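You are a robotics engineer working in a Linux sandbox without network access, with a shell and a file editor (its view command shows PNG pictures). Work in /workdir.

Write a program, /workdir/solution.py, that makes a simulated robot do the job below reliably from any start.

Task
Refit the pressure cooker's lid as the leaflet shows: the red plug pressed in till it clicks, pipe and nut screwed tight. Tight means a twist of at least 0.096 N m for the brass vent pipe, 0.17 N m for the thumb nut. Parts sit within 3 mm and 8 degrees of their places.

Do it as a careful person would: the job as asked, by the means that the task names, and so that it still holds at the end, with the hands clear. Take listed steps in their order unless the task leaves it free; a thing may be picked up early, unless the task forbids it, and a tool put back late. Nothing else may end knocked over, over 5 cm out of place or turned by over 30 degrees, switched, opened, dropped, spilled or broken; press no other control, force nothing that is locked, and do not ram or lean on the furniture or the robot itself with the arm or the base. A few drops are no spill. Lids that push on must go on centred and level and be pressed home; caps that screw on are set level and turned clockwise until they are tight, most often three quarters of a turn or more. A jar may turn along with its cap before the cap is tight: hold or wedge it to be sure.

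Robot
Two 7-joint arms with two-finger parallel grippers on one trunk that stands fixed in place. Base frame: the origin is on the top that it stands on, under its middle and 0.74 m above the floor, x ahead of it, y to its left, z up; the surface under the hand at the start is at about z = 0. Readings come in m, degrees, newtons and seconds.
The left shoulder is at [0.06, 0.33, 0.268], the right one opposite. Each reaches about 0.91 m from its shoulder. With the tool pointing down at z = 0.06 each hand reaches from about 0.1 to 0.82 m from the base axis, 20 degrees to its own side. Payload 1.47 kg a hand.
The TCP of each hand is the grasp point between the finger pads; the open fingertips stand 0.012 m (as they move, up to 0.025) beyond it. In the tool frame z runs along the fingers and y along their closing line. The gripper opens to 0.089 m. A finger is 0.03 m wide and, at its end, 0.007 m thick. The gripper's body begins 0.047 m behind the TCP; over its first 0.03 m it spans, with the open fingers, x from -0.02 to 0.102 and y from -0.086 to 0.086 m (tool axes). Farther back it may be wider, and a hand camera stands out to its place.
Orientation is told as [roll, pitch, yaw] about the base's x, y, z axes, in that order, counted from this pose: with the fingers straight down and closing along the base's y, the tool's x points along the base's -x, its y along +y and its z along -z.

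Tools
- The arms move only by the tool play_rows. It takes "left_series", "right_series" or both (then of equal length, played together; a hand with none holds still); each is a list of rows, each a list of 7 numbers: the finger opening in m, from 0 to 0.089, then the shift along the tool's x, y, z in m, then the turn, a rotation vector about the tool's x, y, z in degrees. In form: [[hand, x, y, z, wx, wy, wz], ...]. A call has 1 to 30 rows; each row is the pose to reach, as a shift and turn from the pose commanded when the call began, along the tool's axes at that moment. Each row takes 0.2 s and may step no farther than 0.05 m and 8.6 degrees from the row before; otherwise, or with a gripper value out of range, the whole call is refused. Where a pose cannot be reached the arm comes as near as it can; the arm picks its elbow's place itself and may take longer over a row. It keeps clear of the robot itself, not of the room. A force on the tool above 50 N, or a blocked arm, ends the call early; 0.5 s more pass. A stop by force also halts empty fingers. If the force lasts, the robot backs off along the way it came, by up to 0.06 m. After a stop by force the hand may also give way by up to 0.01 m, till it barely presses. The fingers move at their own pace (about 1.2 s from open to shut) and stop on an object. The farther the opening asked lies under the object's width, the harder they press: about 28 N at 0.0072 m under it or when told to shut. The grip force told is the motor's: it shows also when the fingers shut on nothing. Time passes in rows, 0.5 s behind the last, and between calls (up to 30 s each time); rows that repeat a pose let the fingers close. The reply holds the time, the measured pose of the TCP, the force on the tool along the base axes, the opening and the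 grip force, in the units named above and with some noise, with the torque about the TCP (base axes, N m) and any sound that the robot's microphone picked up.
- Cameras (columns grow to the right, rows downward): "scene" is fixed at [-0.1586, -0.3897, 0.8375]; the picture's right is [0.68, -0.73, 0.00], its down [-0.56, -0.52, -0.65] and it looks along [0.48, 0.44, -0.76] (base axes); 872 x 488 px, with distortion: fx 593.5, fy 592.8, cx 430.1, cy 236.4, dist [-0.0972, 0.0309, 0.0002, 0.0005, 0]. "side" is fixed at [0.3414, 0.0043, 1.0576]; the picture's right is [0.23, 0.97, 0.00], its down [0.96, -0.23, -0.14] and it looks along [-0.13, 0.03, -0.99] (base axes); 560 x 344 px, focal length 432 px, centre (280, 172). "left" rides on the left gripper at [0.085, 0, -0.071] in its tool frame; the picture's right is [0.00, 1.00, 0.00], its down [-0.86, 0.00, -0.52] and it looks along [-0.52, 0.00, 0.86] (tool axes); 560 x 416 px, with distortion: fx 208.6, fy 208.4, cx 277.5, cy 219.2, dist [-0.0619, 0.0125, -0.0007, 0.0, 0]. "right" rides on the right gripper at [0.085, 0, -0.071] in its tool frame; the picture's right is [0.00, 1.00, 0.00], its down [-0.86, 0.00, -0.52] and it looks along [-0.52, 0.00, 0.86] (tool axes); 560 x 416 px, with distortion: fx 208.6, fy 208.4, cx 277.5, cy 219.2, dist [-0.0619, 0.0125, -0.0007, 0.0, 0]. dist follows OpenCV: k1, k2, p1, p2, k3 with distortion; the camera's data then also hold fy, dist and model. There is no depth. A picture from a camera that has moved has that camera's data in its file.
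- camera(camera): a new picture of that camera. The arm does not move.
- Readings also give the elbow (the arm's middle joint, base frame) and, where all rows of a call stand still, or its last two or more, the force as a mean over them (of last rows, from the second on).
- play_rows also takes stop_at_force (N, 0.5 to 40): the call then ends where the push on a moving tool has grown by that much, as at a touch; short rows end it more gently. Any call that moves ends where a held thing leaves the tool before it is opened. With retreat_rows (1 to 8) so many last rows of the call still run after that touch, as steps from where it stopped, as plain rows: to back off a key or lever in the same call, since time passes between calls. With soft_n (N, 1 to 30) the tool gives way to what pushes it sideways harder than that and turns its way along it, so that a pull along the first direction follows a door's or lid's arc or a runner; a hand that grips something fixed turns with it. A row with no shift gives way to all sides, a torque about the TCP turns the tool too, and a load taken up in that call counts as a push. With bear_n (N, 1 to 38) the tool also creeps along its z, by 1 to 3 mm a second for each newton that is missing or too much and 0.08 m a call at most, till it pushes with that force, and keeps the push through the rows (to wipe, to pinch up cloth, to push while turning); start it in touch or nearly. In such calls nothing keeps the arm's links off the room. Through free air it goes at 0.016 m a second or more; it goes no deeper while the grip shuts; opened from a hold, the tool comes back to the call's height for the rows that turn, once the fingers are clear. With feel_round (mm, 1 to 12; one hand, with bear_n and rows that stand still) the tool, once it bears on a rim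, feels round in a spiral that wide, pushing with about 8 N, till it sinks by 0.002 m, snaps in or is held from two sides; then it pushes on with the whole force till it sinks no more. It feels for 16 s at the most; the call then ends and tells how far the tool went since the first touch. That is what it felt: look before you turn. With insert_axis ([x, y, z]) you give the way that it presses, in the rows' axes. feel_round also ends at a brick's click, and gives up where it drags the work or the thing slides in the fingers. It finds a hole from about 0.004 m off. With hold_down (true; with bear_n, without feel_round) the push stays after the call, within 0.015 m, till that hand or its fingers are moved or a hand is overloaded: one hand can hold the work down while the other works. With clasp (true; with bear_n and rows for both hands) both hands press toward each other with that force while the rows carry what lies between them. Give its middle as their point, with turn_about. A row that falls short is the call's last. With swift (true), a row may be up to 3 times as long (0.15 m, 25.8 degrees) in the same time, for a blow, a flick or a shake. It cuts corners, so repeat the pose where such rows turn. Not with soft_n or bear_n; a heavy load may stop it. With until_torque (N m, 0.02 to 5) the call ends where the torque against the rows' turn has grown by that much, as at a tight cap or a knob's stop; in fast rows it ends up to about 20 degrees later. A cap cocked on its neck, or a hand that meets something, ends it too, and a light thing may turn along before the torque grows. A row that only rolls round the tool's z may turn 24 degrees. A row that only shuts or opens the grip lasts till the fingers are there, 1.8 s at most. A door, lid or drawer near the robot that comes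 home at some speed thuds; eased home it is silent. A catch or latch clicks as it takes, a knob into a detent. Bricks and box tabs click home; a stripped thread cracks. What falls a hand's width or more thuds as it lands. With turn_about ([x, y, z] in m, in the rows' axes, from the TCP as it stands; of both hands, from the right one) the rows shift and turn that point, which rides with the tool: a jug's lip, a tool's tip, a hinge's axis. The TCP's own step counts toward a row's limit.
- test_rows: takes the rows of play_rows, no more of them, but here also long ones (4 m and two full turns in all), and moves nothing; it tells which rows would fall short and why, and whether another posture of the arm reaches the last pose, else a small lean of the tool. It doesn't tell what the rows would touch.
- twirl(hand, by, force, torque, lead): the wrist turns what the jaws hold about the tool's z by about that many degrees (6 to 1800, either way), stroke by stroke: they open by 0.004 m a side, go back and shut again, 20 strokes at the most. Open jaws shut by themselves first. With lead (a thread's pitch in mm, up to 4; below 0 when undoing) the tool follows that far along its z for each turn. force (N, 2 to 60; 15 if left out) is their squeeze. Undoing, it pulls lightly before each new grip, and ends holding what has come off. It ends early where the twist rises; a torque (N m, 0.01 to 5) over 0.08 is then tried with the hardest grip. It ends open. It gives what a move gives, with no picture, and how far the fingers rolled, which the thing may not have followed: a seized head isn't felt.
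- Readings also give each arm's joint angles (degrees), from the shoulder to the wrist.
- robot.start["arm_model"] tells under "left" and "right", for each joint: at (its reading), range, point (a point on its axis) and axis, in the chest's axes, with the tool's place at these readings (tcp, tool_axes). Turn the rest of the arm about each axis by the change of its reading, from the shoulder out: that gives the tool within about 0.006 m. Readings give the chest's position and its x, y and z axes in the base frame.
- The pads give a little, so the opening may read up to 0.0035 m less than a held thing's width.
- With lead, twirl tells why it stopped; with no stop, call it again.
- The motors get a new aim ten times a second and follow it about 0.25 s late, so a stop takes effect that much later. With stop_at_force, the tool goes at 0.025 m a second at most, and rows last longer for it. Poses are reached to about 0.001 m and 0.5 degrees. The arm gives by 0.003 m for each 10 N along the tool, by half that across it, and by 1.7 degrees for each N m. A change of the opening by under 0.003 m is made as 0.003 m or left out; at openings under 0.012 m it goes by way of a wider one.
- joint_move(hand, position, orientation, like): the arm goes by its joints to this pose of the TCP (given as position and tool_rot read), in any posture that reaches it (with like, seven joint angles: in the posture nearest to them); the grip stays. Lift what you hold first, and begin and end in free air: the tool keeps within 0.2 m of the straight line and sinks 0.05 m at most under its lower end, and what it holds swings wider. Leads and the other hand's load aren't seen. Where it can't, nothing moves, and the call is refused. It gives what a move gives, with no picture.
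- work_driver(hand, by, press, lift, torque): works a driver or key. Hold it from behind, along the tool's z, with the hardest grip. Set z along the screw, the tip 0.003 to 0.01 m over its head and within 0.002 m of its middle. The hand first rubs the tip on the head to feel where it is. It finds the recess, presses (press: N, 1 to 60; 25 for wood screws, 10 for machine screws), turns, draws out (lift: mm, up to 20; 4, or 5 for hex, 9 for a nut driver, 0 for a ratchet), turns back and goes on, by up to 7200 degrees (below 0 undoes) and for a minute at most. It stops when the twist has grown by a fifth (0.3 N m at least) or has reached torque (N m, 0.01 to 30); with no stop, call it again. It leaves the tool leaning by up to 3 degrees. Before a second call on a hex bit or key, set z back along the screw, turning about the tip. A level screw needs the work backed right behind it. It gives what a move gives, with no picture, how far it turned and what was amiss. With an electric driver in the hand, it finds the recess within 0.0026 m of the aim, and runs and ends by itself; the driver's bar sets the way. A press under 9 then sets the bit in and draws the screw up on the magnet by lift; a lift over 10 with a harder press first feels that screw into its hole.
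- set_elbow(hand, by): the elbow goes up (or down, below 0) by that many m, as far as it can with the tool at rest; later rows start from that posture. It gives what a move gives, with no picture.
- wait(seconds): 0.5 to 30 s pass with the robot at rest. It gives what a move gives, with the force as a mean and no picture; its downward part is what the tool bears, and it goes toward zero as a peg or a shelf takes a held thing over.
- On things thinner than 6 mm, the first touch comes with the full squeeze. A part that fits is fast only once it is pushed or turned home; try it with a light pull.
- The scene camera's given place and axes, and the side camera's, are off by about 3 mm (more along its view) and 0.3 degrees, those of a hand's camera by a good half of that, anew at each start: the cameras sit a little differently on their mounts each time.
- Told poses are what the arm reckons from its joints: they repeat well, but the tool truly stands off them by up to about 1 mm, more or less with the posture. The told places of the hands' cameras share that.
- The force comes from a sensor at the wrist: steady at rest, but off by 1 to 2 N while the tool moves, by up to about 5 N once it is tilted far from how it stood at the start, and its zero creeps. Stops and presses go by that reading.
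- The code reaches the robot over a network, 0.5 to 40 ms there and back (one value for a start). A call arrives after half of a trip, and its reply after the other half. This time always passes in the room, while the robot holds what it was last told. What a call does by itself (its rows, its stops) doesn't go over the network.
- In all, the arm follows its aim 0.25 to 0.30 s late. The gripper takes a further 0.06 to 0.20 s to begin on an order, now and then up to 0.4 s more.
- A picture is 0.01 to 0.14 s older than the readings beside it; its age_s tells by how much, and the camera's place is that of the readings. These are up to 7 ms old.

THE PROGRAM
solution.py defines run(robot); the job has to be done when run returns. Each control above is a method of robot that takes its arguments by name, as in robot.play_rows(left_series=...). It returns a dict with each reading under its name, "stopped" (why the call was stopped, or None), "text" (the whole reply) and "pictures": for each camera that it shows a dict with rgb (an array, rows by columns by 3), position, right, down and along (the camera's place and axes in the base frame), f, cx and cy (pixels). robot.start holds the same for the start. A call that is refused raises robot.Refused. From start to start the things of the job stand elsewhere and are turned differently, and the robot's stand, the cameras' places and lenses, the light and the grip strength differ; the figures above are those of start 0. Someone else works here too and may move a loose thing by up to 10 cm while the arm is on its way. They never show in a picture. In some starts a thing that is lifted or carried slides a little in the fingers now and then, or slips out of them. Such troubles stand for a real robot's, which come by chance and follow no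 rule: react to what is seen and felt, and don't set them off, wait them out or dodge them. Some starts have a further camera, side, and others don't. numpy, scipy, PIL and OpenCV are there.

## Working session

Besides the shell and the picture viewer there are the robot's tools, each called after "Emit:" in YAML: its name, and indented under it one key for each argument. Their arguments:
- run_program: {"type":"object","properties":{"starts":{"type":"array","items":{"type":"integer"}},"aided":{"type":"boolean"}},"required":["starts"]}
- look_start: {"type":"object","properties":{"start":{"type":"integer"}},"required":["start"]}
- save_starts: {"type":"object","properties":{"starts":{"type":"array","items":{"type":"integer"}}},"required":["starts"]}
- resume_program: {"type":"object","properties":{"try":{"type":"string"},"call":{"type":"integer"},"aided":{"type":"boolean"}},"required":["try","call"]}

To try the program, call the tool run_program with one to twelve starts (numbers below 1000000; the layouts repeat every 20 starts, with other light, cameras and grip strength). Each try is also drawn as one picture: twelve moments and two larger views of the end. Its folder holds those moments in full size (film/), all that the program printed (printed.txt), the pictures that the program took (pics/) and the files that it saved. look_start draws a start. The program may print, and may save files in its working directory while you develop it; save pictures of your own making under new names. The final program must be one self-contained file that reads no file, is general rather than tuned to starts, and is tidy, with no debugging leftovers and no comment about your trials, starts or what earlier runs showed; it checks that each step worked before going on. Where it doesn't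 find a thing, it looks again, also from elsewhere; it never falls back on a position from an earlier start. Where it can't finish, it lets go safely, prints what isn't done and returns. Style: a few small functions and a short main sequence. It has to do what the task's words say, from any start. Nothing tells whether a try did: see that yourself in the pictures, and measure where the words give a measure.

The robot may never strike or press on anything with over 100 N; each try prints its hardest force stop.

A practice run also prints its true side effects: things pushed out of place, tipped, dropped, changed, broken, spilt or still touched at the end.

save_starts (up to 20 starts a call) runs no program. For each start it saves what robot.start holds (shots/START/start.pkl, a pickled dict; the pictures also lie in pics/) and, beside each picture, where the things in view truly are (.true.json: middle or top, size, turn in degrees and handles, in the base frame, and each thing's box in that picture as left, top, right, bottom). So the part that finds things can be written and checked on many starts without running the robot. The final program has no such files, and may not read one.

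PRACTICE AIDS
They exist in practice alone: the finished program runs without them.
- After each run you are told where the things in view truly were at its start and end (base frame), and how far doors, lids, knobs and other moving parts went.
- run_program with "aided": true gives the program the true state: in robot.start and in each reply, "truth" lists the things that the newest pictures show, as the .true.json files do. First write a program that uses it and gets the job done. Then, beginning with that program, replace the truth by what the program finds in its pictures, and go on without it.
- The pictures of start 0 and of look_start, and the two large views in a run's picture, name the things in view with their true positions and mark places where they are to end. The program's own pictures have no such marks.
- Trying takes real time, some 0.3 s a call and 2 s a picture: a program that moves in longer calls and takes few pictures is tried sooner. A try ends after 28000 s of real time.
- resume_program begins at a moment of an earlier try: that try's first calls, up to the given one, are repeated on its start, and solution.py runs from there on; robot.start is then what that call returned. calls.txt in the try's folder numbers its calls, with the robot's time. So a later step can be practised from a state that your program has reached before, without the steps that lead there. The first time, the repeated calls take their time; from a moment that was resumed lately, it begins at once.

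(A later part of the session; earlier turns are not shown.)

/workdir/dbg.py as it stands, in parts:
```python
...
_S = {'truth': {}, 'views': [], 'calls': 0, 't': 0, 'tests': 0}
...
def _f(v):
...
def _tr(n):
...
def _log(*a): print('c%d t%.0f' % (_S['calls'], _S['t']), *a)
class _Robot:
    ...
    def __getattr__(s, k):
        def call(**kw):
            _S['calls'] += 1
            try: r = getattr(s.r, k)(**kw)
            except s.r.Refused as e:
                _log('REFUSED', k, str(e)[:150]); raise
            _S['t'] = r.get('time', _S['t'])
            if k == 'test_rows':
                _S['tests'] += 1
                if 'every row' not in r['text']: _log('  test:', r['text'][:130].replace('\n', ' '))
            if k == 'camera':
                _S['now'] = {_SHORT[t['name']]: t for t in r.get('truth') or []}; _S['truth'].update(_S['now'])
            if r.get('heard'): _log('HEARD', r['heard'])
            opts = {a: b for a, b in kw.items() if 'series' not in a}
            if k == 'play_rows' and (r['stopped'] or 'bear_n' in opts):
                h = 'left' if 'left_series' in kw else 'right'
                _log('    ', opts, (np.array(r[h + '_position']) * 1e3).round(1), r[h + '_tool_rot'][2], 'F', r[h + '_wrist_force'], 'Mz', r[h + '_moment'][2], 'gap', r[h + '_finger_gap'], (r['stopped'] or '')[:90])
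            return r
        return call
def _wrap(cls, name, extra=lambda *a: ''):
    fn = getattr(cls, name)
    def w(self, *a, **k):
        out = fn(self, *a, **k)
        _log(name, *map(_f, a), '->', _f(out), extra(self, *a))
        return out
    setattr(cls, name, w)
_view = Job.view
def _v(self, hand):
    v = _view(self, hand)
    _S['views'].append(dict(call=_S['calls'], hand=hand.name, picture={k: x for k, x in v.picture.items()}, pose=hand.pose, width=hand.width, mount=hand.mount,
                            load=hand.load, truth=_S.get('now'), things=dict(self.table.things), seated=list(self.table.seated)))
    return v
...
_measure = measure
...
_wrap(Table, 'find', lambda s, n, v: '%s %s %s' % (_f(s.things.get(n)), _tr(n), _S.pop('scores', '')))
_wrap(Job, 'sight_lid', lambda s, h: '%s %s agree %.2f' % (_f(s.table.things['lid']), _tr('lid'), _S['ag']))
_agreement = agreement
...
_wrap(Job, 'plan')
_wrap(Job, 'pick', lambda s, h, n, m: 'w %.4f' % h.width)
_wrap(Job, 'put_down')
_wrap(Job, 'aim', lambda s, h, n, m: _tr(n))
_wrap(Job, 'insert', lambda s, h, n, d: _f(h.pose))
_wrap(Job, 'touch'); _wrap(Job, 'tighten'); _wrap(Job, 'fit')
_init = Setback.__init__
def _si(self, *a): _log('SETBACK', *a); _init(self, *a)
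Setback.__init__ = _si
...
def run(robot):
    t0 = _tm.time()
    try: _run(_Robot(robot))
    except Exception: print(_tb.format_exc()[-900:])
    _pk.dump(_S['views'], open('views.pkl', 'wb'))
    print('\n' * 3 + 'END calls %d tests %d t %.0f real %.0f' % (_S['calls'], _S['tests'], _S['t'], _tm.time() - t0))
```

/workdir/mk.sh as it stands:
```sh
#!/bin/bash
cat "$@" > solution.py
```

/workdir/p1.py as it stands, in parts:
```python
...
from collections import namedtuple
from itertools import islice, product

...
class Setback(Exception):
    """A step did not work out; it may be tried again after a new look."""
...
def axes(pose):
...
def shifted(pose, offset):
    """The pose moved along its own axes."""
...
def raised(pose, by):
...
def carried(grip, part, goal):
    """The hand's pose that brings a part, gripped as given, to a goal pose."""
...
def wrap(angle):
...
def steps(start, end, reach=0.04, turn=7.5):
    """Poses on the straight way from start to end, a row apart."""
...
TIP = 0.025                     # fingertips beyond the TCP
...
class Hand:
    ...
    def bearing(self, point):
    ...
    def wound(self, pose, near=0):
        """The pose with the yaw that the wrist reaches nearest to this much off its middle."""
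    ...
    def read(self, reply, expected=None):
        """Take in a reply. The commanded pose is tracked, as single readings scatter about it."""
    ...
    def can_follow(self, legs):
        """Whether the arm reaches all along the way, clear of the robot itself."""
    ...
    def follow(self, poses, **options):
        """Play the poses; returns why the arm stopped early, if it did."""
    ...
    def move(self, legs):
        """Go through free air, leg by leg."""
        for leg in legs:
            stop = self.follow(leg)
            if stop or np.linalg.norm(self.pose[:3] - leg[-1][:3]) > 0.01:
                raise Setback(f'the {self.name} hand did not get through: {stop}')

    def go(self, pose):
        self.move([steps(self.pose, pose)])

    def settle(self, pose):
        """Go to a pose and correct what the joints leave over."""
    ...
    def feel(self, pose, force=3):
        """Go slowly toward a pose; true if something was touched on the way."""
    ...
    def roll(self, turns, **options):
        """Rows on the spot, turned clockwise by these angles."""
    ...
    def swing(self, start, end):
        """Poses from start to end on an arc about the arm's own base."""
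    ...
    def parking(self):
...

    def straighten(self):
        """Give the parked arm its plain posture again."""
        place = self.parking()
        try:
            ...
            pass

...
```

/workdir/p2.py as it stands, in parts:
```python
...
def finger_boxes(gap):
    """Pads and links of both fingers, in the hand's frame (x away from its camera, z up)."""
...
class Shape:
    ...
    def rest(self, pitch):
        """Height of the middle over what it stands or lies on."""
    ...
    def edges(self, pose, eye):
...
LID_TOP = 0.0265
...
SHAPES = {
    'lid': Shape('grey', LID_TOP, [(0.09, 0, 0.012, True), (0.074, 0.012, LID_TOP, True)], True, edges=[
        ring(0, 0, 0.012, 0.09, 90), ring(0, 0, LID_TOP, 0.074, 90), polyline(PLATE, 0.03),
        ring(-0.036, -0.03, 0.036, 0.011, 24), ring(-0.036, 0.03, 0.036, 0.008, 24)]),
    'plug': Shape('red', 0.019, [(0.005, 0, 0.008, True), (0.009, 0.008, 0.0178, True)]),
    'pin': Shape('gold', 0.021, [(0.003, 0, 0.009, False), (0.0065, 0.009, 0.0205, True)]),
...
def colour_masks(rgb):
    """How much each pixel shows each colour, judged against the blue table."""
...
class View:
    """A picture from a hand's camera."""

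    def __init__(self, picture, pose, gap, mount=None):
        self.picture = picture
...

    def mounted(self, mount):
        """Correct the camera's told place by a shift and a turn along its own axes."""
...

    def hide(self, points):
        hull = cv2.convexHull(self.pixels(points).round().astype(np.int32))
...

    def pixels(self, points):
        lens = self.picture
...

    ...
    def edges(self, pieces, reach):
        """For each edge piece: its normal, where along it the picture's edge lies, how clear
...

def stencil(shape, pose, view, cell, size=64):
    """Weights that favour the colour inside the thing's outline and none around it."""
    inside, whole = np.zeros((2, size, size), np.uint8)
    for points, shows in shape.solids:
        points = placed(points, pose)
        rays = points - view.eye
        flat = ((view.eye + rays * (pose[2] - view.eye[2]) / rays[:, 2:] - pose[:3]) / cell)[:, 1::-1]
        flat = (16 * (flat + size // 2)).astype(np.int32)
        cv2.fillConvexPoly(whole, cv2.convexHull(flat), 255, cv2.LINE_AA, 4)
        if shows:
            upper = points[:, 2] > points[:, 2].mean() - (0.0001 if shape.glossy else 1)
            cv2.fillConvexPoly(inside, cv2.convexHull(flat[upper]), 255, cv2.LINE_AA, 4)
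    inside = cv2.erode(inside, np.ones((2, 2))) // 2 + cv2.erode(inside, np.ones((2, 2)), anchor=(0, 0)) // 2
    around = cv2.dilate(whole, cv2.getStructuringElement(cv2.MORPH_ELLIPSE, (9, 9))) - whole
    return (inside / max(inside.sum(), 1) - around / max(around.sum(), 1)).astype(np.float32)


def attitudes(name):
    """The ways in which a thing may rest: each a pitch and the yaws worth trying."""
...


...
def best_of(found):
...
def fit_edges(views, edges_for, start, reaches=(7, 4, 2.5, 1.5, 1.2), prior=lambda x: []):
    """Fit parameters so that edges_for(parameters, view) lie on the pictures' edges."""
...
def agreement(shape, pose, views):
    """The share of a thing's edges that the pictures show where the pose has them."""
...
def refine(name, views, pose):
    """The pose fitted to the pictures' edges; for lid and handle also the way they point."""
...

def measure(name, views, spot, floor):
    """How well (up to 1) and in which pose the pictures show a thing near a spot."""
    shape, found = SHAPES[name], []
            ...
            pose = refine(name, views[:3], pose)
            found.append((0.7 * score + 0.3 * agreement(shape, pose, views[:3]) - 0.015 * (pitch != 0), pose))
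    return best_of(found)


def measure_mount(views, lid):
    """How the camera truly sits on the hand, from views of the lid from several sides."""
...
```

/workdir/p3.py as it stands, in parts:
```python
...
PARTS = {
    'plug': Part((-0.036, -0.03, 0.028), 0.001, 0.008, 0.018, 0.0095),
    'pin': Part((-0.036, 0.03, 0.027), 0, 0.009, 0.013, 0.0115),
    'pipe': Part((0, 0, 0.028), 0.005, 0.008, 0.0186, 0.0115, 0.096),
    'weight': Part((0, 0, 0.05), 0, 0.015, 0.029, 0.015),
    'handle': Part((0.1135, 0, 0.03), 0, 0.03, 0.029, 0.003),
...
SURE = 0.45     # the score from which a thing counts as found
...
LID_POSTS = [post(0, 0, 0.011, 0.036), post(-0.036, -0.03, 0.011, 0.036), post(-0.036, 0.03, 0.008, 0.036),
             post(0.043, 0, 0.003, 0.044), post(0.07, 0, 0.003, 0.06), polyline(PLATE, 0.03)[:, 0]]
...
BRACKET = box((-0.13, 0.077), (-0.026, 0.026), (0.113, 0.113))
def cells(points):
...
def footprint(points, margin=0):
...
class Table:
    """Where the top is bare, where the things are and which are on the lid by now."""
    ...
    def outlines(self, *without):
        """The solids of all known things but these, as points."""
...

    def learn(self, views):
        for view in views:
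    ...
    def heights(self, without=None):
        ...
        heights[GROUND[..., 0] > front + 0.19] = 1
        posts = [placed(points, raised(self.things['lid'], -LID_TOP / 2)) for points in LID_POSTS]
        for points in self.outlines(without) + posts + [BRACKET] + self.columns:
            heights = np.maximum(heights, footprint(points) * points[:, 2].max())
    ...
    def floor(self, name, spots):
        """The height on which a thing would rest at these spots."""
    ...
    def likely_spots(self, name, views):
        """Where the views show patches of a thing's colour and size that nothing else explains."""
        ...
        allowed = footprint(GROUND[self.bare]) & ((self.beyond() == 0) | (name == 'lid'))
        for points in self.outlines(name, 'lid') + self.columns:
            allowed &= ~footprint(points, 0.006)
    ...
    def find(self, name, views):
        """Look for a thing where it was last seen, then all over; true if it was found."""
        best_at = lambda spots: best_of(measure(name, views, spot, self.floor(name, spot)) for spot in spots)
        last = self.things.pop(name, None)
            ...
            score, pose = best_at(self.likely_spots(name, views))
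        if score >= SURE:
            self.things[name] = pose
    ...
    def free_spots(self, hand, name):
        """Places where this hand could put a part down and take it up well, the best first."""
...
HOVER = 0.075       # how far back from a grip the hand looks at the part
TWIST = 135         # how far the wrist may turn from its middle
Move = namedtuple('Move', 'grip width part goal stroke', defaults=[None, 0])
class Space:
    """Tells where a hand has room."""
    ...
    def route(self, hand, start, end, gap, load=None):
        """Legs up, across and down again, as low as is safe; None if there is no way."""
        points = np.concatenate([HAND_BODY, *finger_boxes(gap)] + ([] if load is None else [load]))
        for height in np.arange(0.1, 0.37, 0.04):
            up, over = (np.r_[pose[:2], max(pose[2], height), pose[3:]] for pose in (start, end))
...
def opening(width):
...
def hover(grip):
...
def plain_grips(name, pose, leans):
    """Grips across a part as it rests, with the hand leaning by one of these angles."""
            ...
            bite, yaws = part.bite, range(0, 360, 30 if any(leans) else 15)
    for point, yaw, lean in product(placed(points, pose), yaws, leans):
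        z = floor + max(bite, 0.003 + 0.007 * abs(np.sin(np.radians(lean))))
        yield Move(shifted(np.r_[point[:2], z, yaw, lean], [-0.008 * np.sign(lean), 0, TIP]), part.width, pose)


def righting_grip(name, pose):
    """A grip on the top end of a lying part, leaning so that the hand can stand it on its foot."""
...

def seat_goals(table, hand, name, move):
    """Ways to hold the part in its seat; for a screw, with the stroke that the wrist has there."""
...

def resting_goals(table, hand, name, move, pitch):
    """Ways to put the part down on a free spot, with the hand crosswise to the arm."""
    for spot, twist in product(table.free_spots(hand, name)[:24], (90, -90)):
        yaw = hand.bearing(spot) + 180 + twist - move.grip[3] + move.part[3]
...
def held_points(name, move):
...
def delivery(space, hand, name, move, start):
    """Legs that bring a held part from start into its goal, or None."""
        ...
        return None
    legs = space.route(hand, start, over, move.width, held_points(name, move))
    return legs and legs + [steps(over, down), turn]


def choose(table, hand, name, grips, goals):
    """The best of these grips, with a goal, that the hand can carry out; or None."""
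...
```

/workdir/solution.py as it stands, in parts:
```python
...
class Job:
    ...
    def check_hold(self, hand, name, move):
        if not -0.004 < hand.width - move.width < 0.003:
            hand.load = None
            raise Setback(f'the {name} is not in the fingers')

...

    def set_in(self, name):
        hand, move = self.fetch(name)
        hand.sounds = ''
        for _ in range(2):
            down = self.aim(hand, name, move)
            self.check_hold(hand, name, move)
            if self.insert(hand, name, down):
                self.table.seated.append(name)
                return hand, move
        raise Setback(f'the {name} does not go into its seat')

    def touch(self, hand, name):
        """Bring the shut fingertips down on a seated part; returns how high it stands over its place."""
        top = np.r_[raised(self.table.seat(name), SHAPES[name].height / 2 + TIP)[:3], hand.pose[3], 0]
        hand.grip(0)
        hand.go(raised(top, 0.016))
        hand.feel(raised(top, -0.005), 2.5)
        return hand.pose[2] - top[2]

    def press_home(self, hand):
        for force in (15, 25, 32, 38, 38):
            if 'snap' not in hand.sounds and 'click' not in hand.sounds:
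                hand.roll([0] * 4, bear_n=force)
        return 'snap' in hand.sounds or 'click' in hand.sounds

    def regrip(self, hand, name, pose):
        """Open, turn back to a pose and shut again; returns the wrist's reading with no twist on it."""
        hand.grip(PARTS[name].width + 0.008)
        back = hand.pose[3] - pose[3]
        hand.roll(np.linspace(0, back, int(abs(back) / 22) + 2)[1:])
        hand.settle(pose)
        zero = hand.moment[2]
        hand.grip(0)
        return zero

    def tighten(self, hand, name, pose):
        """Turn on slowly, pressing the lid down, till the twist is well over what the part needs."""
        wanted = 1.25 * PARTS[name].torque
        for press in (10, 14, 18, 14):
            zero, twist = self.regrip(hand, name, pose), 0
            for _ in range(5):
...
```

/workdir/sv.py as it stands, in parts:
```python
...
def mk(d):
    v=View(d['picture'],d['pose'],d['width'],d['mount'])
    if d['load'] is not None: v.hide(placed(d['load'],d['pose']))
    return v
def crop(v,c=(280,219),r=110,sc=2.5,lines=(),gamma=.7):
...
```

View /workdir/v/a.png

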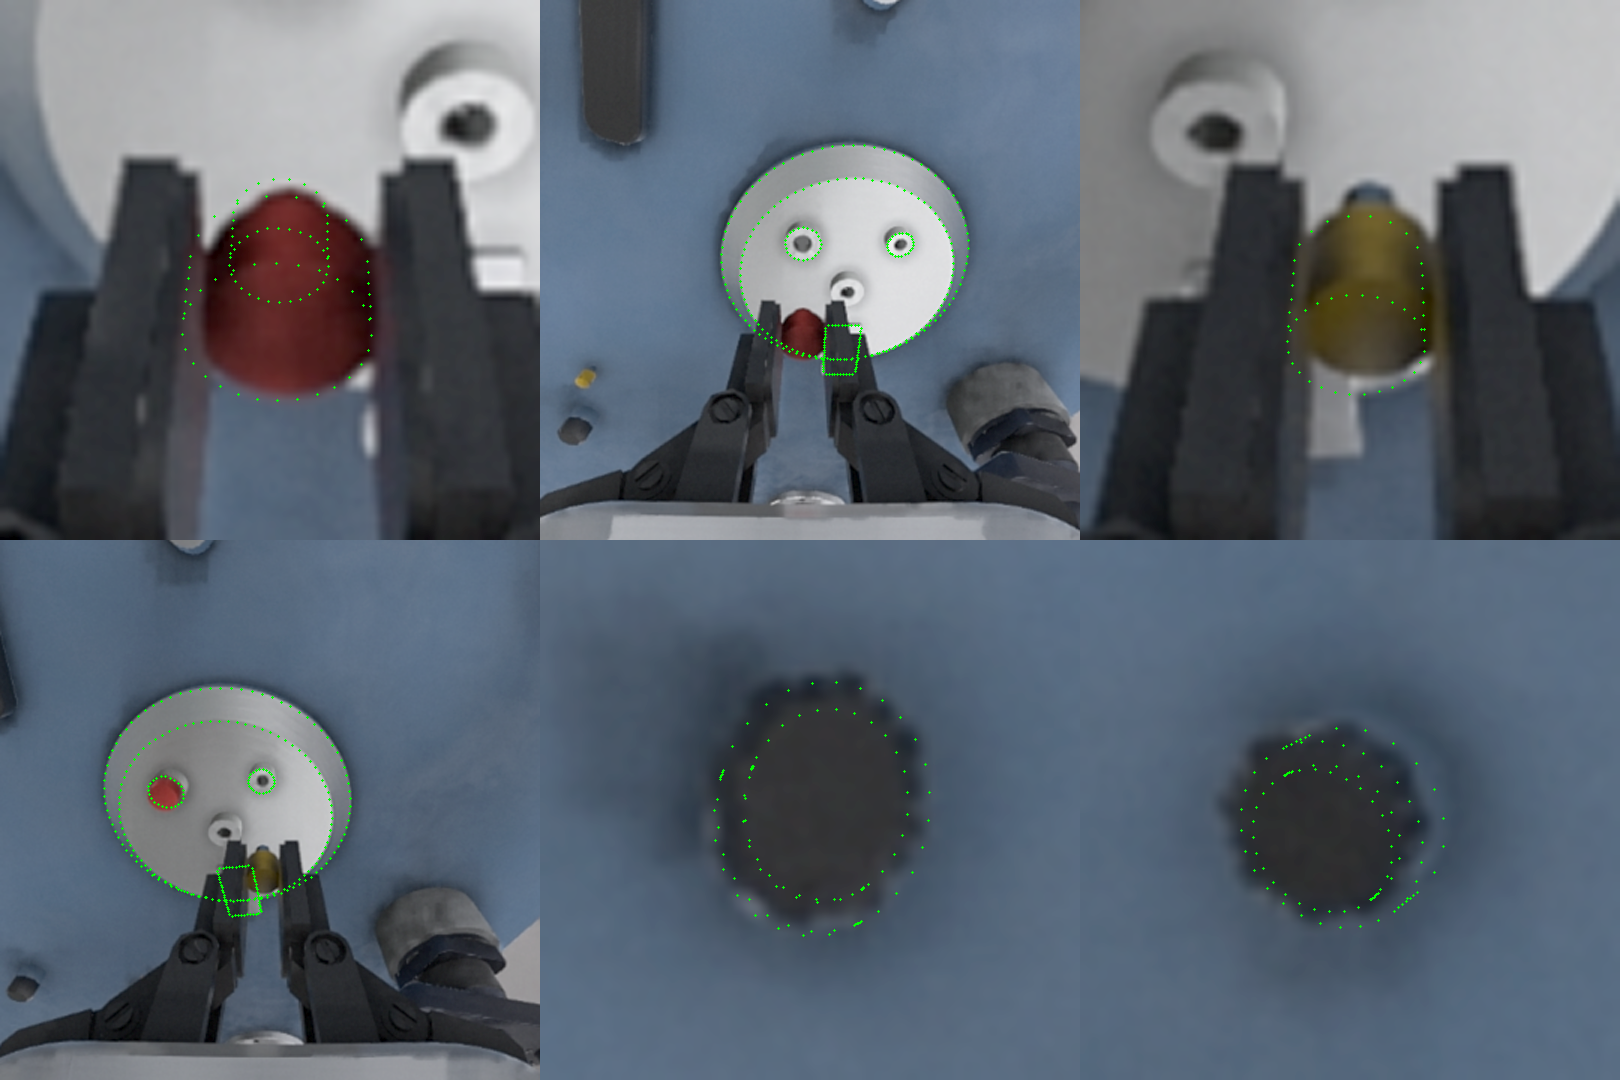

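```bash
cd /workdir
python3 - <<'EOF'
s=open('p2.py').read()
a=s.index('    def __init__(self, picture, pose, gap'); b=s.index('    def mounted(')
s=s[:a]+'''    def __init__(self, picture, mount=None, hidden=()):
        self.picture = picture
        self.mounted(np.zeros(6) if mount is None else mount)
        self.image = cv2.GaussianBlur(np.sqrt(picture['rgb'].astype(np.float32)), (0, 0), 0.6)
        self.masks = colour_masks(picture['rgb'])
        self.open = np.ones(self.image.shape[:2], np.float32)
        self.open[int(0.88 * len(self.open)):] = 0
        for points in hidden:
            hull = cv2.convexHull(self.pixels(points).round().astype(np.int32))
            cv2.fillConvexPoly(self.open, hull, 0)
            cv2.polylines(self.open, [hull], True, 0, 3)

'''+s[b:]
a=s.index('    def hide(self'); b=s.index('    def pixels(')
s=s[:a]+s[b:]
s=s.replace('''"""A picture from a hand's camera."""''','''"""A picture from a hand's camera, without what the hidden solids cover."""''')
a=s.index('def stencil('); b=s.index('def attitudes(')
s=s[:a]+'''def stencil(shape, pose, view, cell, size=64):
    """Weights that favour the colour inside the thing's outline and none around it."""
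    inside, whole = np.zeros((2, size, size), np.uint8)
    for points in (placed(points, pose) for points, shows in shape.solids if shows):
        rays = points - view.eye
        flat = ((view.eye + rays * (pose[2] - view.eye[2]) / rays[:, 2:] - pose[:3]) / cell)[:, 1::-1]
        flat = (16 * (flat + size // 2)).astype(np.int32)
        upper = points[:, 2] > points[:, 2].mean() - (0.0001 if shape.glossy else 1)
        cv2.fillConvexPoly(whole, cv2.convexHull(flat), 255, cv2.LINE_AA, 4)
        cv2.fillConvexPoly(inside, cv2.convexHull(flat[upper]), 255, cv2.LINE_AA, 4)
    inside = cv2.erode(inside, np.ones((2, 2))) // 2 + cv2.erode(inside, np.ones((2, 2)), anchor=(0, 0)) // 2
    around = cv2.dilate(whole, cv2.getStructuringElement(cv2.MORPH_ELLIPSE, (7, 7))) - whole
    return (inside / max(inside.sum(), 1) - around / max(around.sum(), 1)).astype(np.float32)


'''+s[b:]
s=s.replace("def measure(name, views, spot, floor):","def measure(name, views, spot, floor, likely_pitch):")
s=s.replace("- 0.015 * (pitch != 0), pose))","\n                          - 0.05 * (pitch != likely_pitch), pose))").replace("views[:3]) \n","views[:3])\n")
s=s.replace('''def measure_mount(''','''def held_offset(name, view, pose, hand_pose):
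    """How far a held part sits off its expected pose, along the pads and across them."""
    shape = SHAPES[name]
    posed = lambda x: np.r_[pose[:3] + axes(hand_pose)[:, :2] @ x, pose[3:]]
    start = max(product(np.arange(-0.012, 0.0121, 0.0006), (-0.0012, 0, 0.0012)),
                key=lambda x: agreement(shape, posed(x), [view]))
    return fit_edges([view], lambda x, view: shape.edges(posed(x), view.eye), start, (2, 1.5))


def measure_mount(''')
open('p2.py','w').write(s)

s=open('p3.py').read()
s=s.replace('''        for points in self.outlines(name, 'lid') + self.columns:''','''        for points in self.outlines(name, 'lid') + self.columns + self.posts()[:5] * (name != 'lid'):''')
s=s.replace('''        posts = [placed(points, raised(self.things['lid'], -LID_TOP / 2)) for points in LID_POSTS]
        for points in self.outlines(without) + posts + [BRACKET] + self.columns:''','''        for points in self.outlines(without) + self.posts() + [BRACKET] + self.columns:''')
s=s.replace('''    def learn(self''','''    def posts(self):
        lid = self.things.get('lid')
        return [] if lid is None else [placed(points, raised(lid, -LID_TOP / 2)) for points in LID_POSTS]

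    def learn(self''')
s=s.replace(" + self.posts()[:5] * (name != 'lid'):"," + self.posts():")
a=s.index("        best_at = lambda spots"); b=s.index("        if score >= SURE:")
s=s[:a]+'''        last, score = self.things.pop(name, None), 0
        if last is not None:
            score, pose = measure(name, views, last[:2], last[2] - SHAPES[name].rest(last[4]), last[4])
        if score < SURE:
            score, pose = best_of(measure(name, views, spot, self.floor(name, spot), 90 * (name == 'pipe'))
                                  for spot in self.likely_spots(name, views))
'''+s[b:]
s=s.replace("for height in np.arange(0.1, 0.37, 0.04):","for height in np.arange(0.13, 0.38, 0.04):")
a=s.index('def righting_grip('); b=s.index('def seat_goals(')
s=s[:a]+'''def righting_grips(name, pose):
    """Grips on the top end of a lying part, leaning so that the hand can stand it on its foot."""
    shape = SHAPES[name]
    along, width, lean = (0.035, 0.006, 50) if name == 'pipe' else (0.0195, PARTS[name].width, 55)
    corner = placed([shape.radius - 0.002, 0, along - shape.height / 2], pose)
    return [Move(shifted(np.r_[corner, pose[3], lean], [-0.015, 0, TIP]), width, pose)]


'''+s[b:]
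s=s.replace('''    legs = space.route(hand, start, over, move.width''','''    if move.goal[4] == 90 and not ranked(space, hand, righting_grips(name, move.goal)):
        return None
    legs = space.route(hand, start, over, move.width''')
a=s.index('def choose(')
s=s[:a]+'''def ranked(space, hand, moves):
    """Those of these grips for which the hand has room, the best first."""
    found = []
    for move in moves:
        grip = hand.wound(move.grip)
        room = abs(hand.twist(grip)) <= TWIST and space.room(steps(hover(grip), grip, 0.015), opening(move.width))
        if room:
            cost = (0, 2, 1, 0.3, 0)[room] + abs(hand.twist(grip)) / 150 + abs(grip[4]) / 25
            found.append((cost, move._replace(grip=grip)))
    return [move for _, move in sorted(found, key=lambda entry: entry[0])]


def first_goal(space, hand, name, moves, start, legs=()):
    """The first of these moves that the arm can carry out from start, after the given legs."""
    ways = ((move, delivery(space, hand, name, move, start)) for move in moves)
    for move, way in islice(filter(lambda entry: entry[1], ways), 10):
        if hand.can_follow([*legs, *way]):
            return move


def reachable(space, hand, moves):
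    """Those of these grips that the arm can get to, each with the legs there and back up."""
    for move in moves:
        start = hover(move.grip)
        legs = space.route(hand, hand.pose, start, opening(move.width))
        if legs is not None and hand.can_follow(legs + [steps(start, move.grip)]):
            yield move, legs + [steps(start, move.grip), [start]]
'''
s=s.replace("    return legs and legs + [steps(over, down), turn]","    return None if legs is None else legs + [steps(over, down), turn]")
s=s.replace('''def resting_goals(table, hand, name, move, pitch):
    """Ways to put the part down on a free spot, with the hand crosswise to the arm."""
    for spot, twist in product(table.free_spots(hand, name)[:24], (90, -90)):''','''def resting_goals(table, hand, name, move, pitch):
    """Ways to put the part down on a free spot, with the hand crosswise to the arm."""
    for spot, twist in product(table.free_spots(hand, name)[:60], (90, -90)):''')
open('p3.py','w').write(s)
EOF
cat > p4.py <<'EOF'


# ---------------------------------------------------------------------- job

LOOKOUTS = [(0.27, 0.22, 0.26), (0.26, 0.08, 0.22), (0.3, 0.38, 0.22)]
LEANS = (0, 20, 35, 50, -20)


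class Job:
    def __init__(self, robot):
        self.hands = [Hand(robot, 'left'), Hand(robot, 'right')]
        self.table = Table(self.hands)
        self.table.learn(self.view(hand, robot.start['pictures'][hand.name]) for hand in self.hands)
        self.held = None        # hand, name and move of the part in the fingers

    # looking

    def view(self, hand, picture=None):
        picture = picture or hand.picture()
        solids = finger_boxes(hand.width) + ([] if hand.load is None else [hand.load])
        return View(picture, hand.mount, [placed(points, hand.pose) for points in solids])

    def look_round(self, hand, spot, twists):
        """Views from one spot with the wrist turned by these angles."""
        views = []
        for twist in twists if hand.twist(hand.pose) > 0 else twists[::-1]:
            self.travel(hand, np.r_[spot, hand.bearing(spot) + 180 + twist, 0])
            views.append(self.view(hand))
        return views

    def survey(self, wanted):
        """Look over the table, from further places if need be, till these things are found."""
        names = [name for name in ('lid', 'plug', 'pipe', 'pin', 'handle', 'weight', 'nut')
                 if name not in self.table.seated]
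        for lookout in LOOKOUTS:
            views = []
            for hand in sorted(self.hands, key=Hand.parked):
                self.make_room(hand)
                views += self.look_round(hand, np.multiply(lookout, [1, hand.side, 1]), (135, 45, -45, -135))
            self.table.learn(views)
            for name in names:
                if name == 'lid' or name not in self.table.things:
                    if not self.table.find(name, views) and name == 'lid':
                        break
            missing = [name for name in ('lid', *wanted) if name not in self.table.things]
            if not missing:
                return
        raise Setback(f'not found: {", ".join(missing)}')

    def calibrate(self, hand):
        """Measure how the hand's camera sits, from three views of the lid."""
        views = self.look_round(hand, np.r_[self.table.things['lid'][:2], 0.15], (110, 0, -110))
        if not self.table.find('lid', views):
            raise Setback('the lid is not where it was')
        hand.mount, self.table.things['lid'] = measure_mount(views, self.table.things['lid'])

    def sight_lid(self, hand, view):
        """Measure the lid anew; if it has moved, look for it from higher up and return false."""
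        lid = refine('lid', [view], self.table.things['lid'])
        if agreement(SHAPES['lid'], lid, [view]) > 0.5:
            self.table.things['lid'] = lid
            return True
        if not self.table.find('lid', self.look_round(hand, np.r_[hand.pose[:2], 0.27], (90, 0, -90))):
            raise Setback('the lid is not where it was')
        return False

    # moving

    def travel(self, hand, pose, name=None):
        """Take the hand through free air to a pose; name is the part that it goes to."""
        if 'lid' in self.table.things:
            legs = Space(self.table.heights(name)).route(hand, hand.pose, pose, hand.width, hand.load)
        else:
            up = np.r_[hand.pose[:2], max(hand.pose[2], 0.26), hand.pose[3:]]
            legs = [steps(hand.pose, up), hand.swing(up, pose)]
        if legs is None:
            raise Setback(f'no free way for the {hand.name} hand')
        hand.move(legs)

    def park(self, hand):
        if not hand.parked():
            self.travel(hand, hand.parking())
            hand.straighten()

    def make_room(self, hand):
        for other in self.hands:
            if other is not hand:
                self.park(other)

    def options(self, name, aside):
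        """Grips and goals for a part: to its seat, else onto its foot, else to a better place."""
        pose = self.table.things[name]
        if pose[4] == 180:
            raise Setback(f'the {name} stands on its head')
        if pose[4] == 90:
            yield righting_grips(name, pose), partial(resting_goals, pitch=0)
        elif not aside:
            yield plain_grips(name, pose, [0]), seat_goals
        yield plain_grips(name, pose, LEANS), partial(resting_goals, pitch=pose[4])

    def plan(self, name, aside):
        """A hand and the best move that it can make with the part."""
        spot = self.table.things[name][:2]
        awkward = lambda hand: abs(np.linalg.norm(spot - hand.base) - 0.25) + 0.08 * hand.parked()
        for grips, goals in self.options(name, aside):
            for hand in sorted(self.hands, key=awkward):
                space = Space(self.table.heights(name))
                moves = ranked(space, hand, grips)
                if moves:
                    self.make_room(hand)
                for move, legs in islice(reachable(space, hand, moves), 3):
                    move = first_goal(space, hand, name, goals(self.table, hand, name, move), hover(move.grip), legs)
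                    if move:
                        return hand, move
        raise Setback(f'the {name} is out of reach')

    # handling

    def pick(self, hand, name, move):
        """Go to a part, look and take it; returns the move as made, or None if it needs a new plan."""
        hand.grip(opening(move.width))
        self.travel(hand, hover(move.grip), name)
        if not self.table.find(name, [self.view(hand)]):
            raise Setback(f'the {name} is not where it was')
        seen = self.table.things[name]
        seen[3] = move.part[3] + wrap(seen[3] - move.part[3])
        if np.any(np.abs(seen - move.part) > [0.012, 0.012, 0.003, 15, 0]):
            return None
        grip = carried(move.grip, move.part, seen)
        hand.settle(shifted(grip, [0, 0, 0.04]))
        if hand.feel(grip, 4):
            raise Setback(f'the fingers met something at the {name}')
        hand.settle(grip)
        move = move._replace(grip=hand.pose, part=seen)
        hand.grip(move.width - 0.005 if name in ('plug', 'pin', 'weight') else 0)
        hand.load, self.held = held_points(name, move), (hand, name, move)
        del self.table.things[name]
        self.check_hold()
        hand.go(raised(hand.pose, 0.01))
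        hand.go(hover(hand.pose))
        return move

    def check_hold(self):
        hand, name, move = self.held
        if not -0.004 < hand.width - move.width < 0.003:
            raise Setback(f'the {name} is not in the fingers')

    def let_go(self):
        hand, _, move = self.held
        hand.grip(max(opening(move.width), min(hand.width + 0.01, 0.089)))
        hand.load = self.held = None
        hand.go(hover(hand.pose))

    def put_down(self, move):
        hand, name, _ = self.held
        down = hand.wound(carried(move.grip, move.part, move.goal))
        self.travel(hand, raised(down, HOVER))
        hand.go(raised(down, 0.015))
        if hand.width < 0.002:
            raise Setback(f'the {name} is not in the fingers')
        hand.feel(raised(down, -0.0015), 2.5)
        self.let_go()
        self.table.things[name] = move.goal

    def fetch(self, name, aside=False):
        """Get a part into a hand, ready for its seat; or, with aside, just move it to a free spot."""
        for _ in range(7):
            if name not in self.table.things or 'lid' not in self.table.things:
                self.survey([name])
            hand, move = self.plan(name, aside)
            if hand.mount is None:
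                self.calibrate(hand)
                continue
            move = self.pick(hand, name, move)
            if move and move.goal[2] > LID_TOP:
                return
            if move:
                self.put_down(move)
                if aside:
                    return
        raise Setback(f'no good grip on the {name}')

    def aim(self):
        """Look at lid and part from over the seat; returns the hand's pose with the part resting there."""
        hand, name, move = self.held
        for _ in range(3):
            down = self.seated_hand()
            self.travel(hand, shifted(down, [0, 0.06 * (name == 'handle'), HOVER]))
            self.check_hold()
            view, pose = self.view(hand), hand.pose
            if self.sight_lid(hand, view) and np.linalg.norm(self.seated_hand()[:2] - down[:2]) < 0.015:
                break
        else:
            raise Setback('the lid cannot be measured')
        along, across = held_offset(name, View(view.picture, hand.mount), carried(move.part, move.grip, pose), pose)
        if abs(along) > 0.0025:
            raise Setback(f'the {name} has slid in the fingers')
        down = shifted(self.seated_hand(), [0, -across, 0])
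        if name == 'nut':
            stud = np.r_[self.table.seat(name)[:2], 0.054, 0, 0]
            down[:2] += (refine('stud', [view], stud) - stud)[:2]
        return down

    def seated_hand(self):
        hand, name, move = self.held
        seat = raised(self.table.seat(name), PARTS[name].proud)
        if name != 'handle':
            seat[3] = move.goal[3]
        return hand.wound(carried(move.grip, move.part, seat))

    def insert(self, down):
        """Lower the held part into its seat, feeling for the way in if it lands on the rim."""
        hand, name, _ = self.held
        drop = PARTS[name].depth - PARTS[name].proud
        hand.go(raised(down, HOVER))
        hand.settle(raised(down, drop + 0.004))
        if hand.feel(raised(down, -0.004), 3):
            for push in ({'bear_n': 6}, {'bear_n': 7, 'feel_round': 3}, None):
                if abs(hand.pose[2] - down[2]) < 0.2 * drop + 0.001:
                    return True
                if push and hand.pose[2] > down[2]:
                    hand.roll([0] * 4, **push)
        hand.go(raised(hand.pose, HOVER))
        return False

    def touch(self, hand, name):
        """Bring the shut fingertips down on a seated part; returns how high it stands over its place."""
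        top = np.r_[raised(self.table.seat(name), SHAPES[name].height / 2 + TIP)[:3], hand.pose[3], 0]
        hand.grip(0)
        hand.go(raised(top, 0.02))
        hand.feel(raised(top, -0.005), 2.5)
        return hand.pose[2] - top[2]

    def press_home(self, hand):
        for force in (15, 25, 32, 38, 38):
            if 'snap' not in hand.sounds and 'click' not in hand.sounds:
                hand.roll([0] * 4, bear_n=force)
        return 'snap' in hand.sounds or 'click' in hand.sounds

    def regrip(self, pose):
        """Open, turn back to a pose and shut again; returns the wrist's reading with no twist on it."""
        hand, name, _ = self.held
        hand.grip(PARTS[name].width + 0.008)
        back = hand.pose[3] - pose[3]
        hand.roll(np.linspace(0, back, int(abs(back) / 22) + 2)[1:])
        hand.settle(pose)
        zero = hand.moment[2]
        hand.grip(0)
        self.check_hold()
        return zero

    def tighten(self, pose):
        """Turn on slowly, pressing the lid down, till the twist is well over what the part needs."""
        hand, name, _ = self.held
        for press in (10, 14, 18, 14):
            zero, twist = self.regrip(pose), 0
            for _ in range(5):
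                hand.roll([1.5, 3, 4.5], bear_n=press)
                if hand.pose[2] < pose[2] - 0.004:
                    break
                twist = hand.moment[2] - zero
                if twist > 1.25 * PARTS[name].torque:
                    return True
            if twist < 0.05:
                break
        return False

    def screw(self):
        """Run the part down its thread stroke by stroke, and tighten it."""
        hand, name, move = self.held
        level = PARTS[name].seat[2] + PARTS[name].bite + TIP + 0.0028
        start = np.r_[hand.pose[:2], level, hand.pose[3], 0]
        for _ in range(3600 // move.stroke):
            stopped = hand.roll(np.arange(12, move.stroke + 1, 12), bear_n=4, until_torque=0.09)
            if stopped and self.tighten(start):
                return
            self.regrip(start)
        raise Setback(f'the {name} does not get tight')

    def clear_for_handle(self):
        """Move the nut aside if the handle would come to lie over it."""
        nut = self.table.things.get('nut')
        covered = footprint(placed(SHAPES['handle'].points, self.table.seat('handle')), 0.04)
        if nut is not None and covered[cells(nut)]:
            self.fetch('nut', aside=True)

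    def fit(self, name):
        if name == 'handle':
            self.clear_for_handle()
        self.fetch(name)
        hand = self.held[0]
        hand.sounds = ''
        if not (self.insert(self.aim()) or self.insert(self.aim())):
            raise Setback(f'the {name} does not go into its seat')
        self.table.seated.append(name)
        if PARTS[name].torque:
            self.screw()
        self.let_go()
        if name != 'handle':
            excess = self.touch(hand, name)
            if abs(excess - 0.001 * (name == 'plug')) > 0.002 or (name == 'plug' and not self.press_home(hand)):
                raise Setback(f'the {name} does not sit right ({excess * 1000:+.1f} mm)')
            hand.go(hover(hand.pose))

    def recover(self, name):
        """Get the hands empty and up again after a setback."""
        if self.held:
            hand, held, move = self.held
            if held in self.table.seated or hand.width < 0.002 or hand.pose[2] < move.grip[2] + 0.005:
                self.let_go()
            else:
                goals = resting_goals(self.table, hand, held, move, move.part[4])
                self.put_down(first_goal(Space(self.table.heights()), hand, held, goals, hand.pose) or
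                              move._replace(goal=move.part))
        for hand in self.hands:
            if hand.pose[2] < 0.095:
                hand.go(hover(hand.pose))
        if name in self.table.seated:
            self.table.seated.remove(name)


def run(robot):
    job = Job(robot)
    job.survey(PARTS)
    for name in PARTS:
        for attempt in range(4):
            try:
                job.fit(name)
                break
            except Setback as setback:
                print(setback)
                job.recover(name)
        else:
            print('not done:', name)
            break
    for hand in job.hands:
        job.park(hand)
EOF
python3 - <<'EOF'
s=open('p1.py').read()
s=s.replace("from itertools import","from functools import partial\nfrom itertools import")
s=s.replace('''    def straighten(self):''','''    def parked(self):
        return np.linalg.norm(self.pose[:3] - self.parking()[:3]) < 0.02

    def straighten(self):''')
open('p1.py','w').write(s)
s=open('p3.py').read()
s=s.replace('''    for point, yaw, lean in product(placed(points, pose), yaws, leans):
        z = floor + max(bite, 0.003 + 0.007 * abs(np.sin(np.radians(lean))))
        yield Move(shifted(np.r_[point[:2], z, yaw, lean], [-0.008 * np.sign(lean), 0, TIP]), part.width, pose)
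''','''    level = lambda lean: floor + max(bite, 0.003 + 0.007 * abs(np.sin(np.radians(lean))))
    return [Move(shifted(np.r_[point[:2], level(lean), yaw, lean], [-0.008 * np.sign(lean), 0, TIP]), part.width, pose)
            for point, yaw, lean in product(placed(points, pose), yaws, leans)]
''')
open('p3.py','w').write(s)
s=open('dbg.py').read()
s=s.replace('''def _v(self, hand):
    v = _view(self, hand)''','''def _v(self, hand, picture=None):
    v = _view(self, hand, picture)''')
s=s.replace("seated=list(self.table.seated)))","seated=list(self.table.seated), held=getattr(self,'held',None) and (self.held[1], tuple(self.held[2]))))")
s=s.replace('''def measure(name, views, spot, floor):
    out = _measure(name, views, spot, floor);''','''def measure(*a):
    out = _measure(*a);''')
s=s.replace("_wrap(Job, 'sight_lid', lambda s, h:","_wrap(Job, 'sight_lid', lambda s, h, v:")
s=s.replace("_wrap(Job, 'pick', lambda s, h, n, m: 'w %.4f' % h.width)","_wrap(Job, 'pick', lambda s, h, n, m: 'w %.4f' % h.width, 2)")
s=s.replace("_wrap(Job, 'put_down')","_wrap(Job, 'put_down', n=0)")
s=s.replace("_wrap(Job, 'aim', lambda s, h, n, m: _tr(n))","_wrap(Job, 'aim', lambda s: _tr(s.held[1]) + _f(carried(s.held[2].part, s.held[2].grip, s.held[0].pose)) + ' off %s' % (_S['off'] * 1e3).round(1))")
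s=s.replace("_wrap(Job, 'insert', lambda s, h, n, d: _f(h.pose))","""_wrap(Job, 'insert', lambda s, d: _f(s.held[0].pose))
_ho = held_offset
def held_offset(*a):
    _S['off'] = _ho(*a)
    if abs(_S['off'][0]) > .0025: _log('off', _S['off'], _tr(a[0]), _f(a[2]))
    return _S['off']""")
s=s.replace("def _wrap(cls, name, extra=lambda *a: ''):","def _wrap(cls, name, extra=lambda *a: '', n=9):").replace("*map(_f, a), '->'","*map(_f, a[:n]), '->'")
s=s.replace("(r['stopped'] or '')[:90])","(r['stopped'] or '').replace('stopped in row', 'r').replace(' (%s hand)' % h, '')[:40])")
s=s.replace("print('\\n' * 3 + 'END","print(' ' * 1500 + '\\n' + ' | '.join(_S.get('sb', [])) + '\\nEND")
s=s.replace("def _si(self, *a): _log('SETBACK', *a);","def _si(self, *a): _log('SETBACK', *a); _S.setdefault('sb', []).append('c%d %s' % (_S['calls'], a[0]));")
s=s.replace("except Exception: print(_tb.format_exc()[-900:])","except Exception: print(_tb.format_exc()[-1500:]); _S.setdefault('sb', []).append('CRASH')")
open('dbg.py','w').write(s)
s=open('sv.py').read()
s=s.replace('''    v=View(d['picture'],d['pose'],d['width'],d['mount'])
    if d['load'] is not None: v.hide(placed(d['load'],d['pose']))
    return v''','''    return View(d['picture'],d['mount'],[placed(p,d['pose']) for p in finger_boxes(d['width'])+([] if d['load'] is None else [d['load']])])''')
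open('sv.py','w').write(s)
EOF
./mk.sh p1.py p2.py p3.py p4.py dbg.py && python3 -c "import solution" && python3 t14.py
```

```text
0 0.773872 0.38627324703270416 [0.385 0.229 0.016 0.    0.   ] [0.38325867 0.22862059 0.016      0.         0.        ]
90 0.7196884 0.3551639191698756 [3.8093125e-01 2.2764375e-01 1.4300000e-02 1.5000000e+01 9.0000000e+01] [3.83377059e-01 2.28353198e-01 1.43000000e-02 2.11156203e+01
 9.00000000e+01]
```

Emit:
run_program:
  starts: [0]
  aided: true

```text
start 0: the program ran to its end; ended at 525 s after 329 calls; force stops 0; side effects: none; picture: runs/022_start0/film.png
truly, at the start (base frame, m): small cooker lid middle [0.222, -0.067, 0.03], turned 116.0 degrees; yellow pressure pin middle [0.385, 0.144, 0.011], turned 44.0 degrees; valve weight middle [0.385, 0.229, 0.016], turned -109.0 degrees; black lid handle middle [0.407, -0.168, 0.008], turned 101.0 degrees; red safety plug middle [0.236, 0.083, 0.01], turned 117.0 degrees; brass vent pipe middle [0.272, 0.383, 0.01], turned -157.0 degrees; thumb nut middle [0.287, -0.224, 0.007], turned 157.0 degrees; leaflet middle [0.558, 0.029, 0.133], turned -90.0 degrees; valve board middle [0.23, 0.27, 0.009], turned -90.0 degrees
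truly, at the end (base frame, m): small cooker lid middle [0.222, -0.068, 0.03], turned 116.0 degrees; yellow pressure pin middle [0.385, 0.144, 0.011], turned 44.0 degrees; valve weight middle [0.385, 0.229, 0.016], turned -109.0 degrees; black lid handle middle [0.407, -0.168, 0.008], turned 101.0 degrees; red safety plug middle [0.265, -0.088, 0.038], turned 113.0 degrees; brass vent pipe middle [0.272, 0.383, 0.01], turned -157.0 degrees; thumb nut middle [0.287, -0.224, 0.007], turned 157.0 degrees
0]
c246 t387 find lid list -> True [221.2 -67.5 13.2 115.9 0] <lid 222 -68 f0 y116 t0> [0.73]
c246 t387 find plug list -> False None <plug 265 -88 f28 y113 t0> [0.0, 0.0, 0.0, 0.0, 0.0]
c246 t387 SETBACK not found: plug
not found: plug
c273 t429 find lid list -> True [221.3 -66.9 13.2 115.6 0] <lid 222 -68 f0 y116 t0> [0.8]
c273 t429 find plug list -> False None <plug 265 -88 f28 y113 t0> [0.0, 0.0, 0.0, 0.0, 0.0]
c300 t475 find lid list -> True [220.5 -67.6 13.2 115.5 0] <lid 222 -68 f0 y116 t0> [0.78]
c300 t475 find plug list -> False None <plug 265 -88 f28 y113 t0> [0.0, 0.0, 0.0, 0.0, 0.0]
c327 t518 find lid list -> True [221.0 -68.0 13.2 115.9 0] <lid 222 -68 f0 y116 t0> [0.73]
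c327 t518 find plug list -> False None <plug 265 -88 f28 y113 t0> [0.0, 0.0, 0.0, 0.0, 0.0]
c327 t518 SETBACK not found: plug
not found: plug
not done: plug
                                                                                                                                                                                                                                                                                                                                                                                                                                                                                                                                                                                                                                                                                                                                                                                                                                                                                                                                                                                                                                                                                                                                                                                                                                                                                                                                                                                                                                                                                                                                                            
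c84 the left hand did not get through: None | c166 not found: plug | c246 not found: plug | c327 not found: plug
END calls 329 tests 4 t 525 real 695
```

```bash
cd /workdir && cut -c1-190 runs/022_start0/printed.txt | sed -n 8,28p; sed -n '78,87p' runs/022_start0/calls.txt
```

```text
c44 t71 plan plug False -> (L Move(grip[234.8 81.8 34.5 120.0 0] goal[264.0 -84.5 38.5 -3.8 0] 0)) 
c54 t88 find lid list -> True [221.9 -67.5 13.2 116.7 0] <lid 222 -67 f0 y116 t0> [0.77]
c54 t88 calibrate L -> None [ 0.0014 -0.0002  0.0003 -0.0018 -0.0001  0.0022] [221.1 -68.0 13.2 115.6 0] <lid 222 -67 f0 y116 t0>
c56 t88 plan plug False -> (L Move(grip[234.8 81.8 34.5 120.0 0] goal[263.7 -87.4 38.5 -4.0 0] 0)) 
c61 t98 find plug list -> True [234.8 81.8 9.5 0.0 0] <plug 236 83 f0 y117 t0> [0.82]
c69 t108 pick L plug -> Move(grip[234.8 82.0 34.4 120.1 -0] goal[263.7 -87.4 38.5 -4.0 0] 0) w 0.0175
c73 t112 sight_lid L View -> True [221.4 -67.7 13.2 115.8 0] <lid 222 -67 f0 y116 t0> agree 0.75
c73 t112 aim -> [264.0 -86.9 63.4 116.1 -0] <plug 264 -87 f104 y114 t0>[264.0 -87.8 113.7 -3.8 0] off [-0.6 -0.1]
c76 t116      {'stop_at_force': 3} [264.  -87.3  63.7] 115.9 F [-0.7, 0.4, 1.0] Mz -0.01 gap 0.0179 r 4: the force on the tool changed by as
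c76 t116 insert [264.0 -86.9 63.4 116.1 -0] -> True [264.0 -87.3 63.7 115.9 -0]
c81 t122      {'stop_at_force': 2.5} [264.5 -86.9  72.8] 116.1 F [-0.3, 0.3, 1.0] Mz 0.0 gap 0.0 r 7: the force on the tool changed by as
c81 t122 touch L plug -> 0.0008 
c82 t124      {'bear_n': 15} [264.9 -87.4  72.6] 116.0 F [-3.0, 4.1, 15.0] Mz 0.0 gap 0.0 
c83 t125 HEARD snap
c83 t125      {'bear_n': 25} [265.4 -88.7  71.5] 115.9 F [-5.0, 8.3, 26.0] Mz -0.01 gap 0.0 
c84 t126 SETBACK the left hand did not get through: None
the left hand did not get through: None
c111 t170 find lid list -> True [221.2 -66.8 13.2 115.6 0] <lid 222 -68 f0 y116 t0> [0.8]
c111 t170 find plug list -> False None <plug 265 -88 f28 y113 t0> [0.0, 0.0, 0.0, 0.0, 0.0]
c139 t218 find lid list -> True [220.5 -67.2 13.2 115.6 0] <lid 222 -68 f0 y116 t0> [0.78]
c139 t218 find plug list -> False None <plug 265 -88 f28 y113 t0> [0.0, 0.0, 0.0, 0.0, 0.0]
78 118.0 s play_rows
79 119.4 s play_rows
80 120.5 s play_rows
81 122.5 s play_rows
82 123.8 s play_rows
83 125.2 s play_rows
84 126.3 s play_rows
85 129.7 s play_rows
86 130.7 s wait
87 130.7 s camera
```

```bash
cd /workdir && python3 - <<'EOF'
s=open('p1.py').read()
a=s.index('        for leg in legs:\n            stop = self.follow(leg)'); b=s.index('    def go(self')
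s=s[:a]+'''        for leg in legs:
            miss = lambda: np.linalg.norm(self.pose[:3] - leg[-1][:3])
            stop = self.follow(leg)
            if not stop and miss() > 0.003:
                stop = self.follow(steps(self.pose, leg[-1]))
            if stop or miss() > 0.01:
                raise Setback(f'the {self.name} hand did not get through: {stop or "out of reach"}')

'''+s[b:]
open('p1.py','w').write(s)
s=open('p4.py').read()
s=s.replace("        self.held = None        # hand, name and move of the part in the fingers","        self.held = None        # hand, name and move of the part that was taken last")
s=s.replace("        hand.load = self.held = None\n","        hand.load = None\n")
a=s.index('    def fit(self, name):'); b=s.index('def run(robot)')
s=s[:a]+'''    def set_in(self, name):
        if name == 'handle':
            self.clear_for_handle()
        self.fetch(name)
        self.held[0].sounds = ''
        if not (self.insert(self.aim()) or self.insert(self.aim())):
            raise Setback(f'the {name} does not go into its seat')
        self.table.seated.append(name)

    def come_back(self):
        """Bring the hand round the seated part again, to finish what a setback broke off."""
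        hand, name, move = self.held
        self.make_room(hand)
        hand.grip(opening(move.width))
        for _ in range(2):
            self.travel(hand, raised(self.seated_hand(), HOVER))
            self.sight_lid(hand, self.view(hand))
        hand.go(raised(self.seated_hand(), 0.04))
        if hand.feel(self.seated_hand()):
            raise Setback(f'the fingers met something at the {name}')

    def check_seated(self):
        """Feel that the part stands at its height; the plug is then pressed home."""
        hand, name, _ = self.held
        excess = self.touch(hand, name) - 0.001 * (name == 'plug')
        clicked = name != 'plug' or (abs(excess) < 0.003 and self.press_home(hand))
        hand.go(hover(hand.pose))
        if excess < -0.003 or (excess > 0.003 and not PARTS[name].torque):
            self.table.seated.remove(name)
            self.table.things[name] = raised(self.table.seat(name), max(excess, 0))
        if abs(excess) > 0.003 or not clicked:
            raise Setback(f'the {name} is not home')

    def fit(self, name):
        if name in self.table.seated:
            self.come_back()
        else:
            self.set_in(name)
        if PARTS[name].torque:
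            self.screw()
        self.let_go()
        if name != 'handle':
            self.check_seated()

    def recover(self):
        """Get the hands empty and up again after a setback."""
        if self.held and self.held[0].load is not None:
            hand, name, move = self.held
            if name in self.table.seated or hand.width < 0.002 or hand.pose[2] < move.grip[2] + 0.005:
                self.let_go()
            else:
                goals = resting_goals(self.table, hand, name, move, move.part[4])
                self.put_down(first_goal(Space(self.table.heights()), hand, name, goals, hand.pose)
                              or move._replace(goal=move.part))
        for hand in self.hands:
            if hand.pose[2] < 0.095:
                hand.go(hover(hand.pose))


'''+s[b:].replace("job.recover(name)","job.recover()")
s=s.replace('''        for _ in range(3600 // move.stroke):
''','''        if hand.gap > 0:
            self.regrip(start)
        for _ in range(3600 // move.stroke):
''')
open('p4.py','w').write(s)
s=open('dbg.py').read()
s=s.replace("' ' * 1500 + '\\n' + ","'\\n' * 1500 + ")
open('dbg.py','w').write(s)
EOF
./mk.sh p1.py p2.py p3.py p4.py dbg.py && python3 -c "import solution"
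```

```text
(no output)
```

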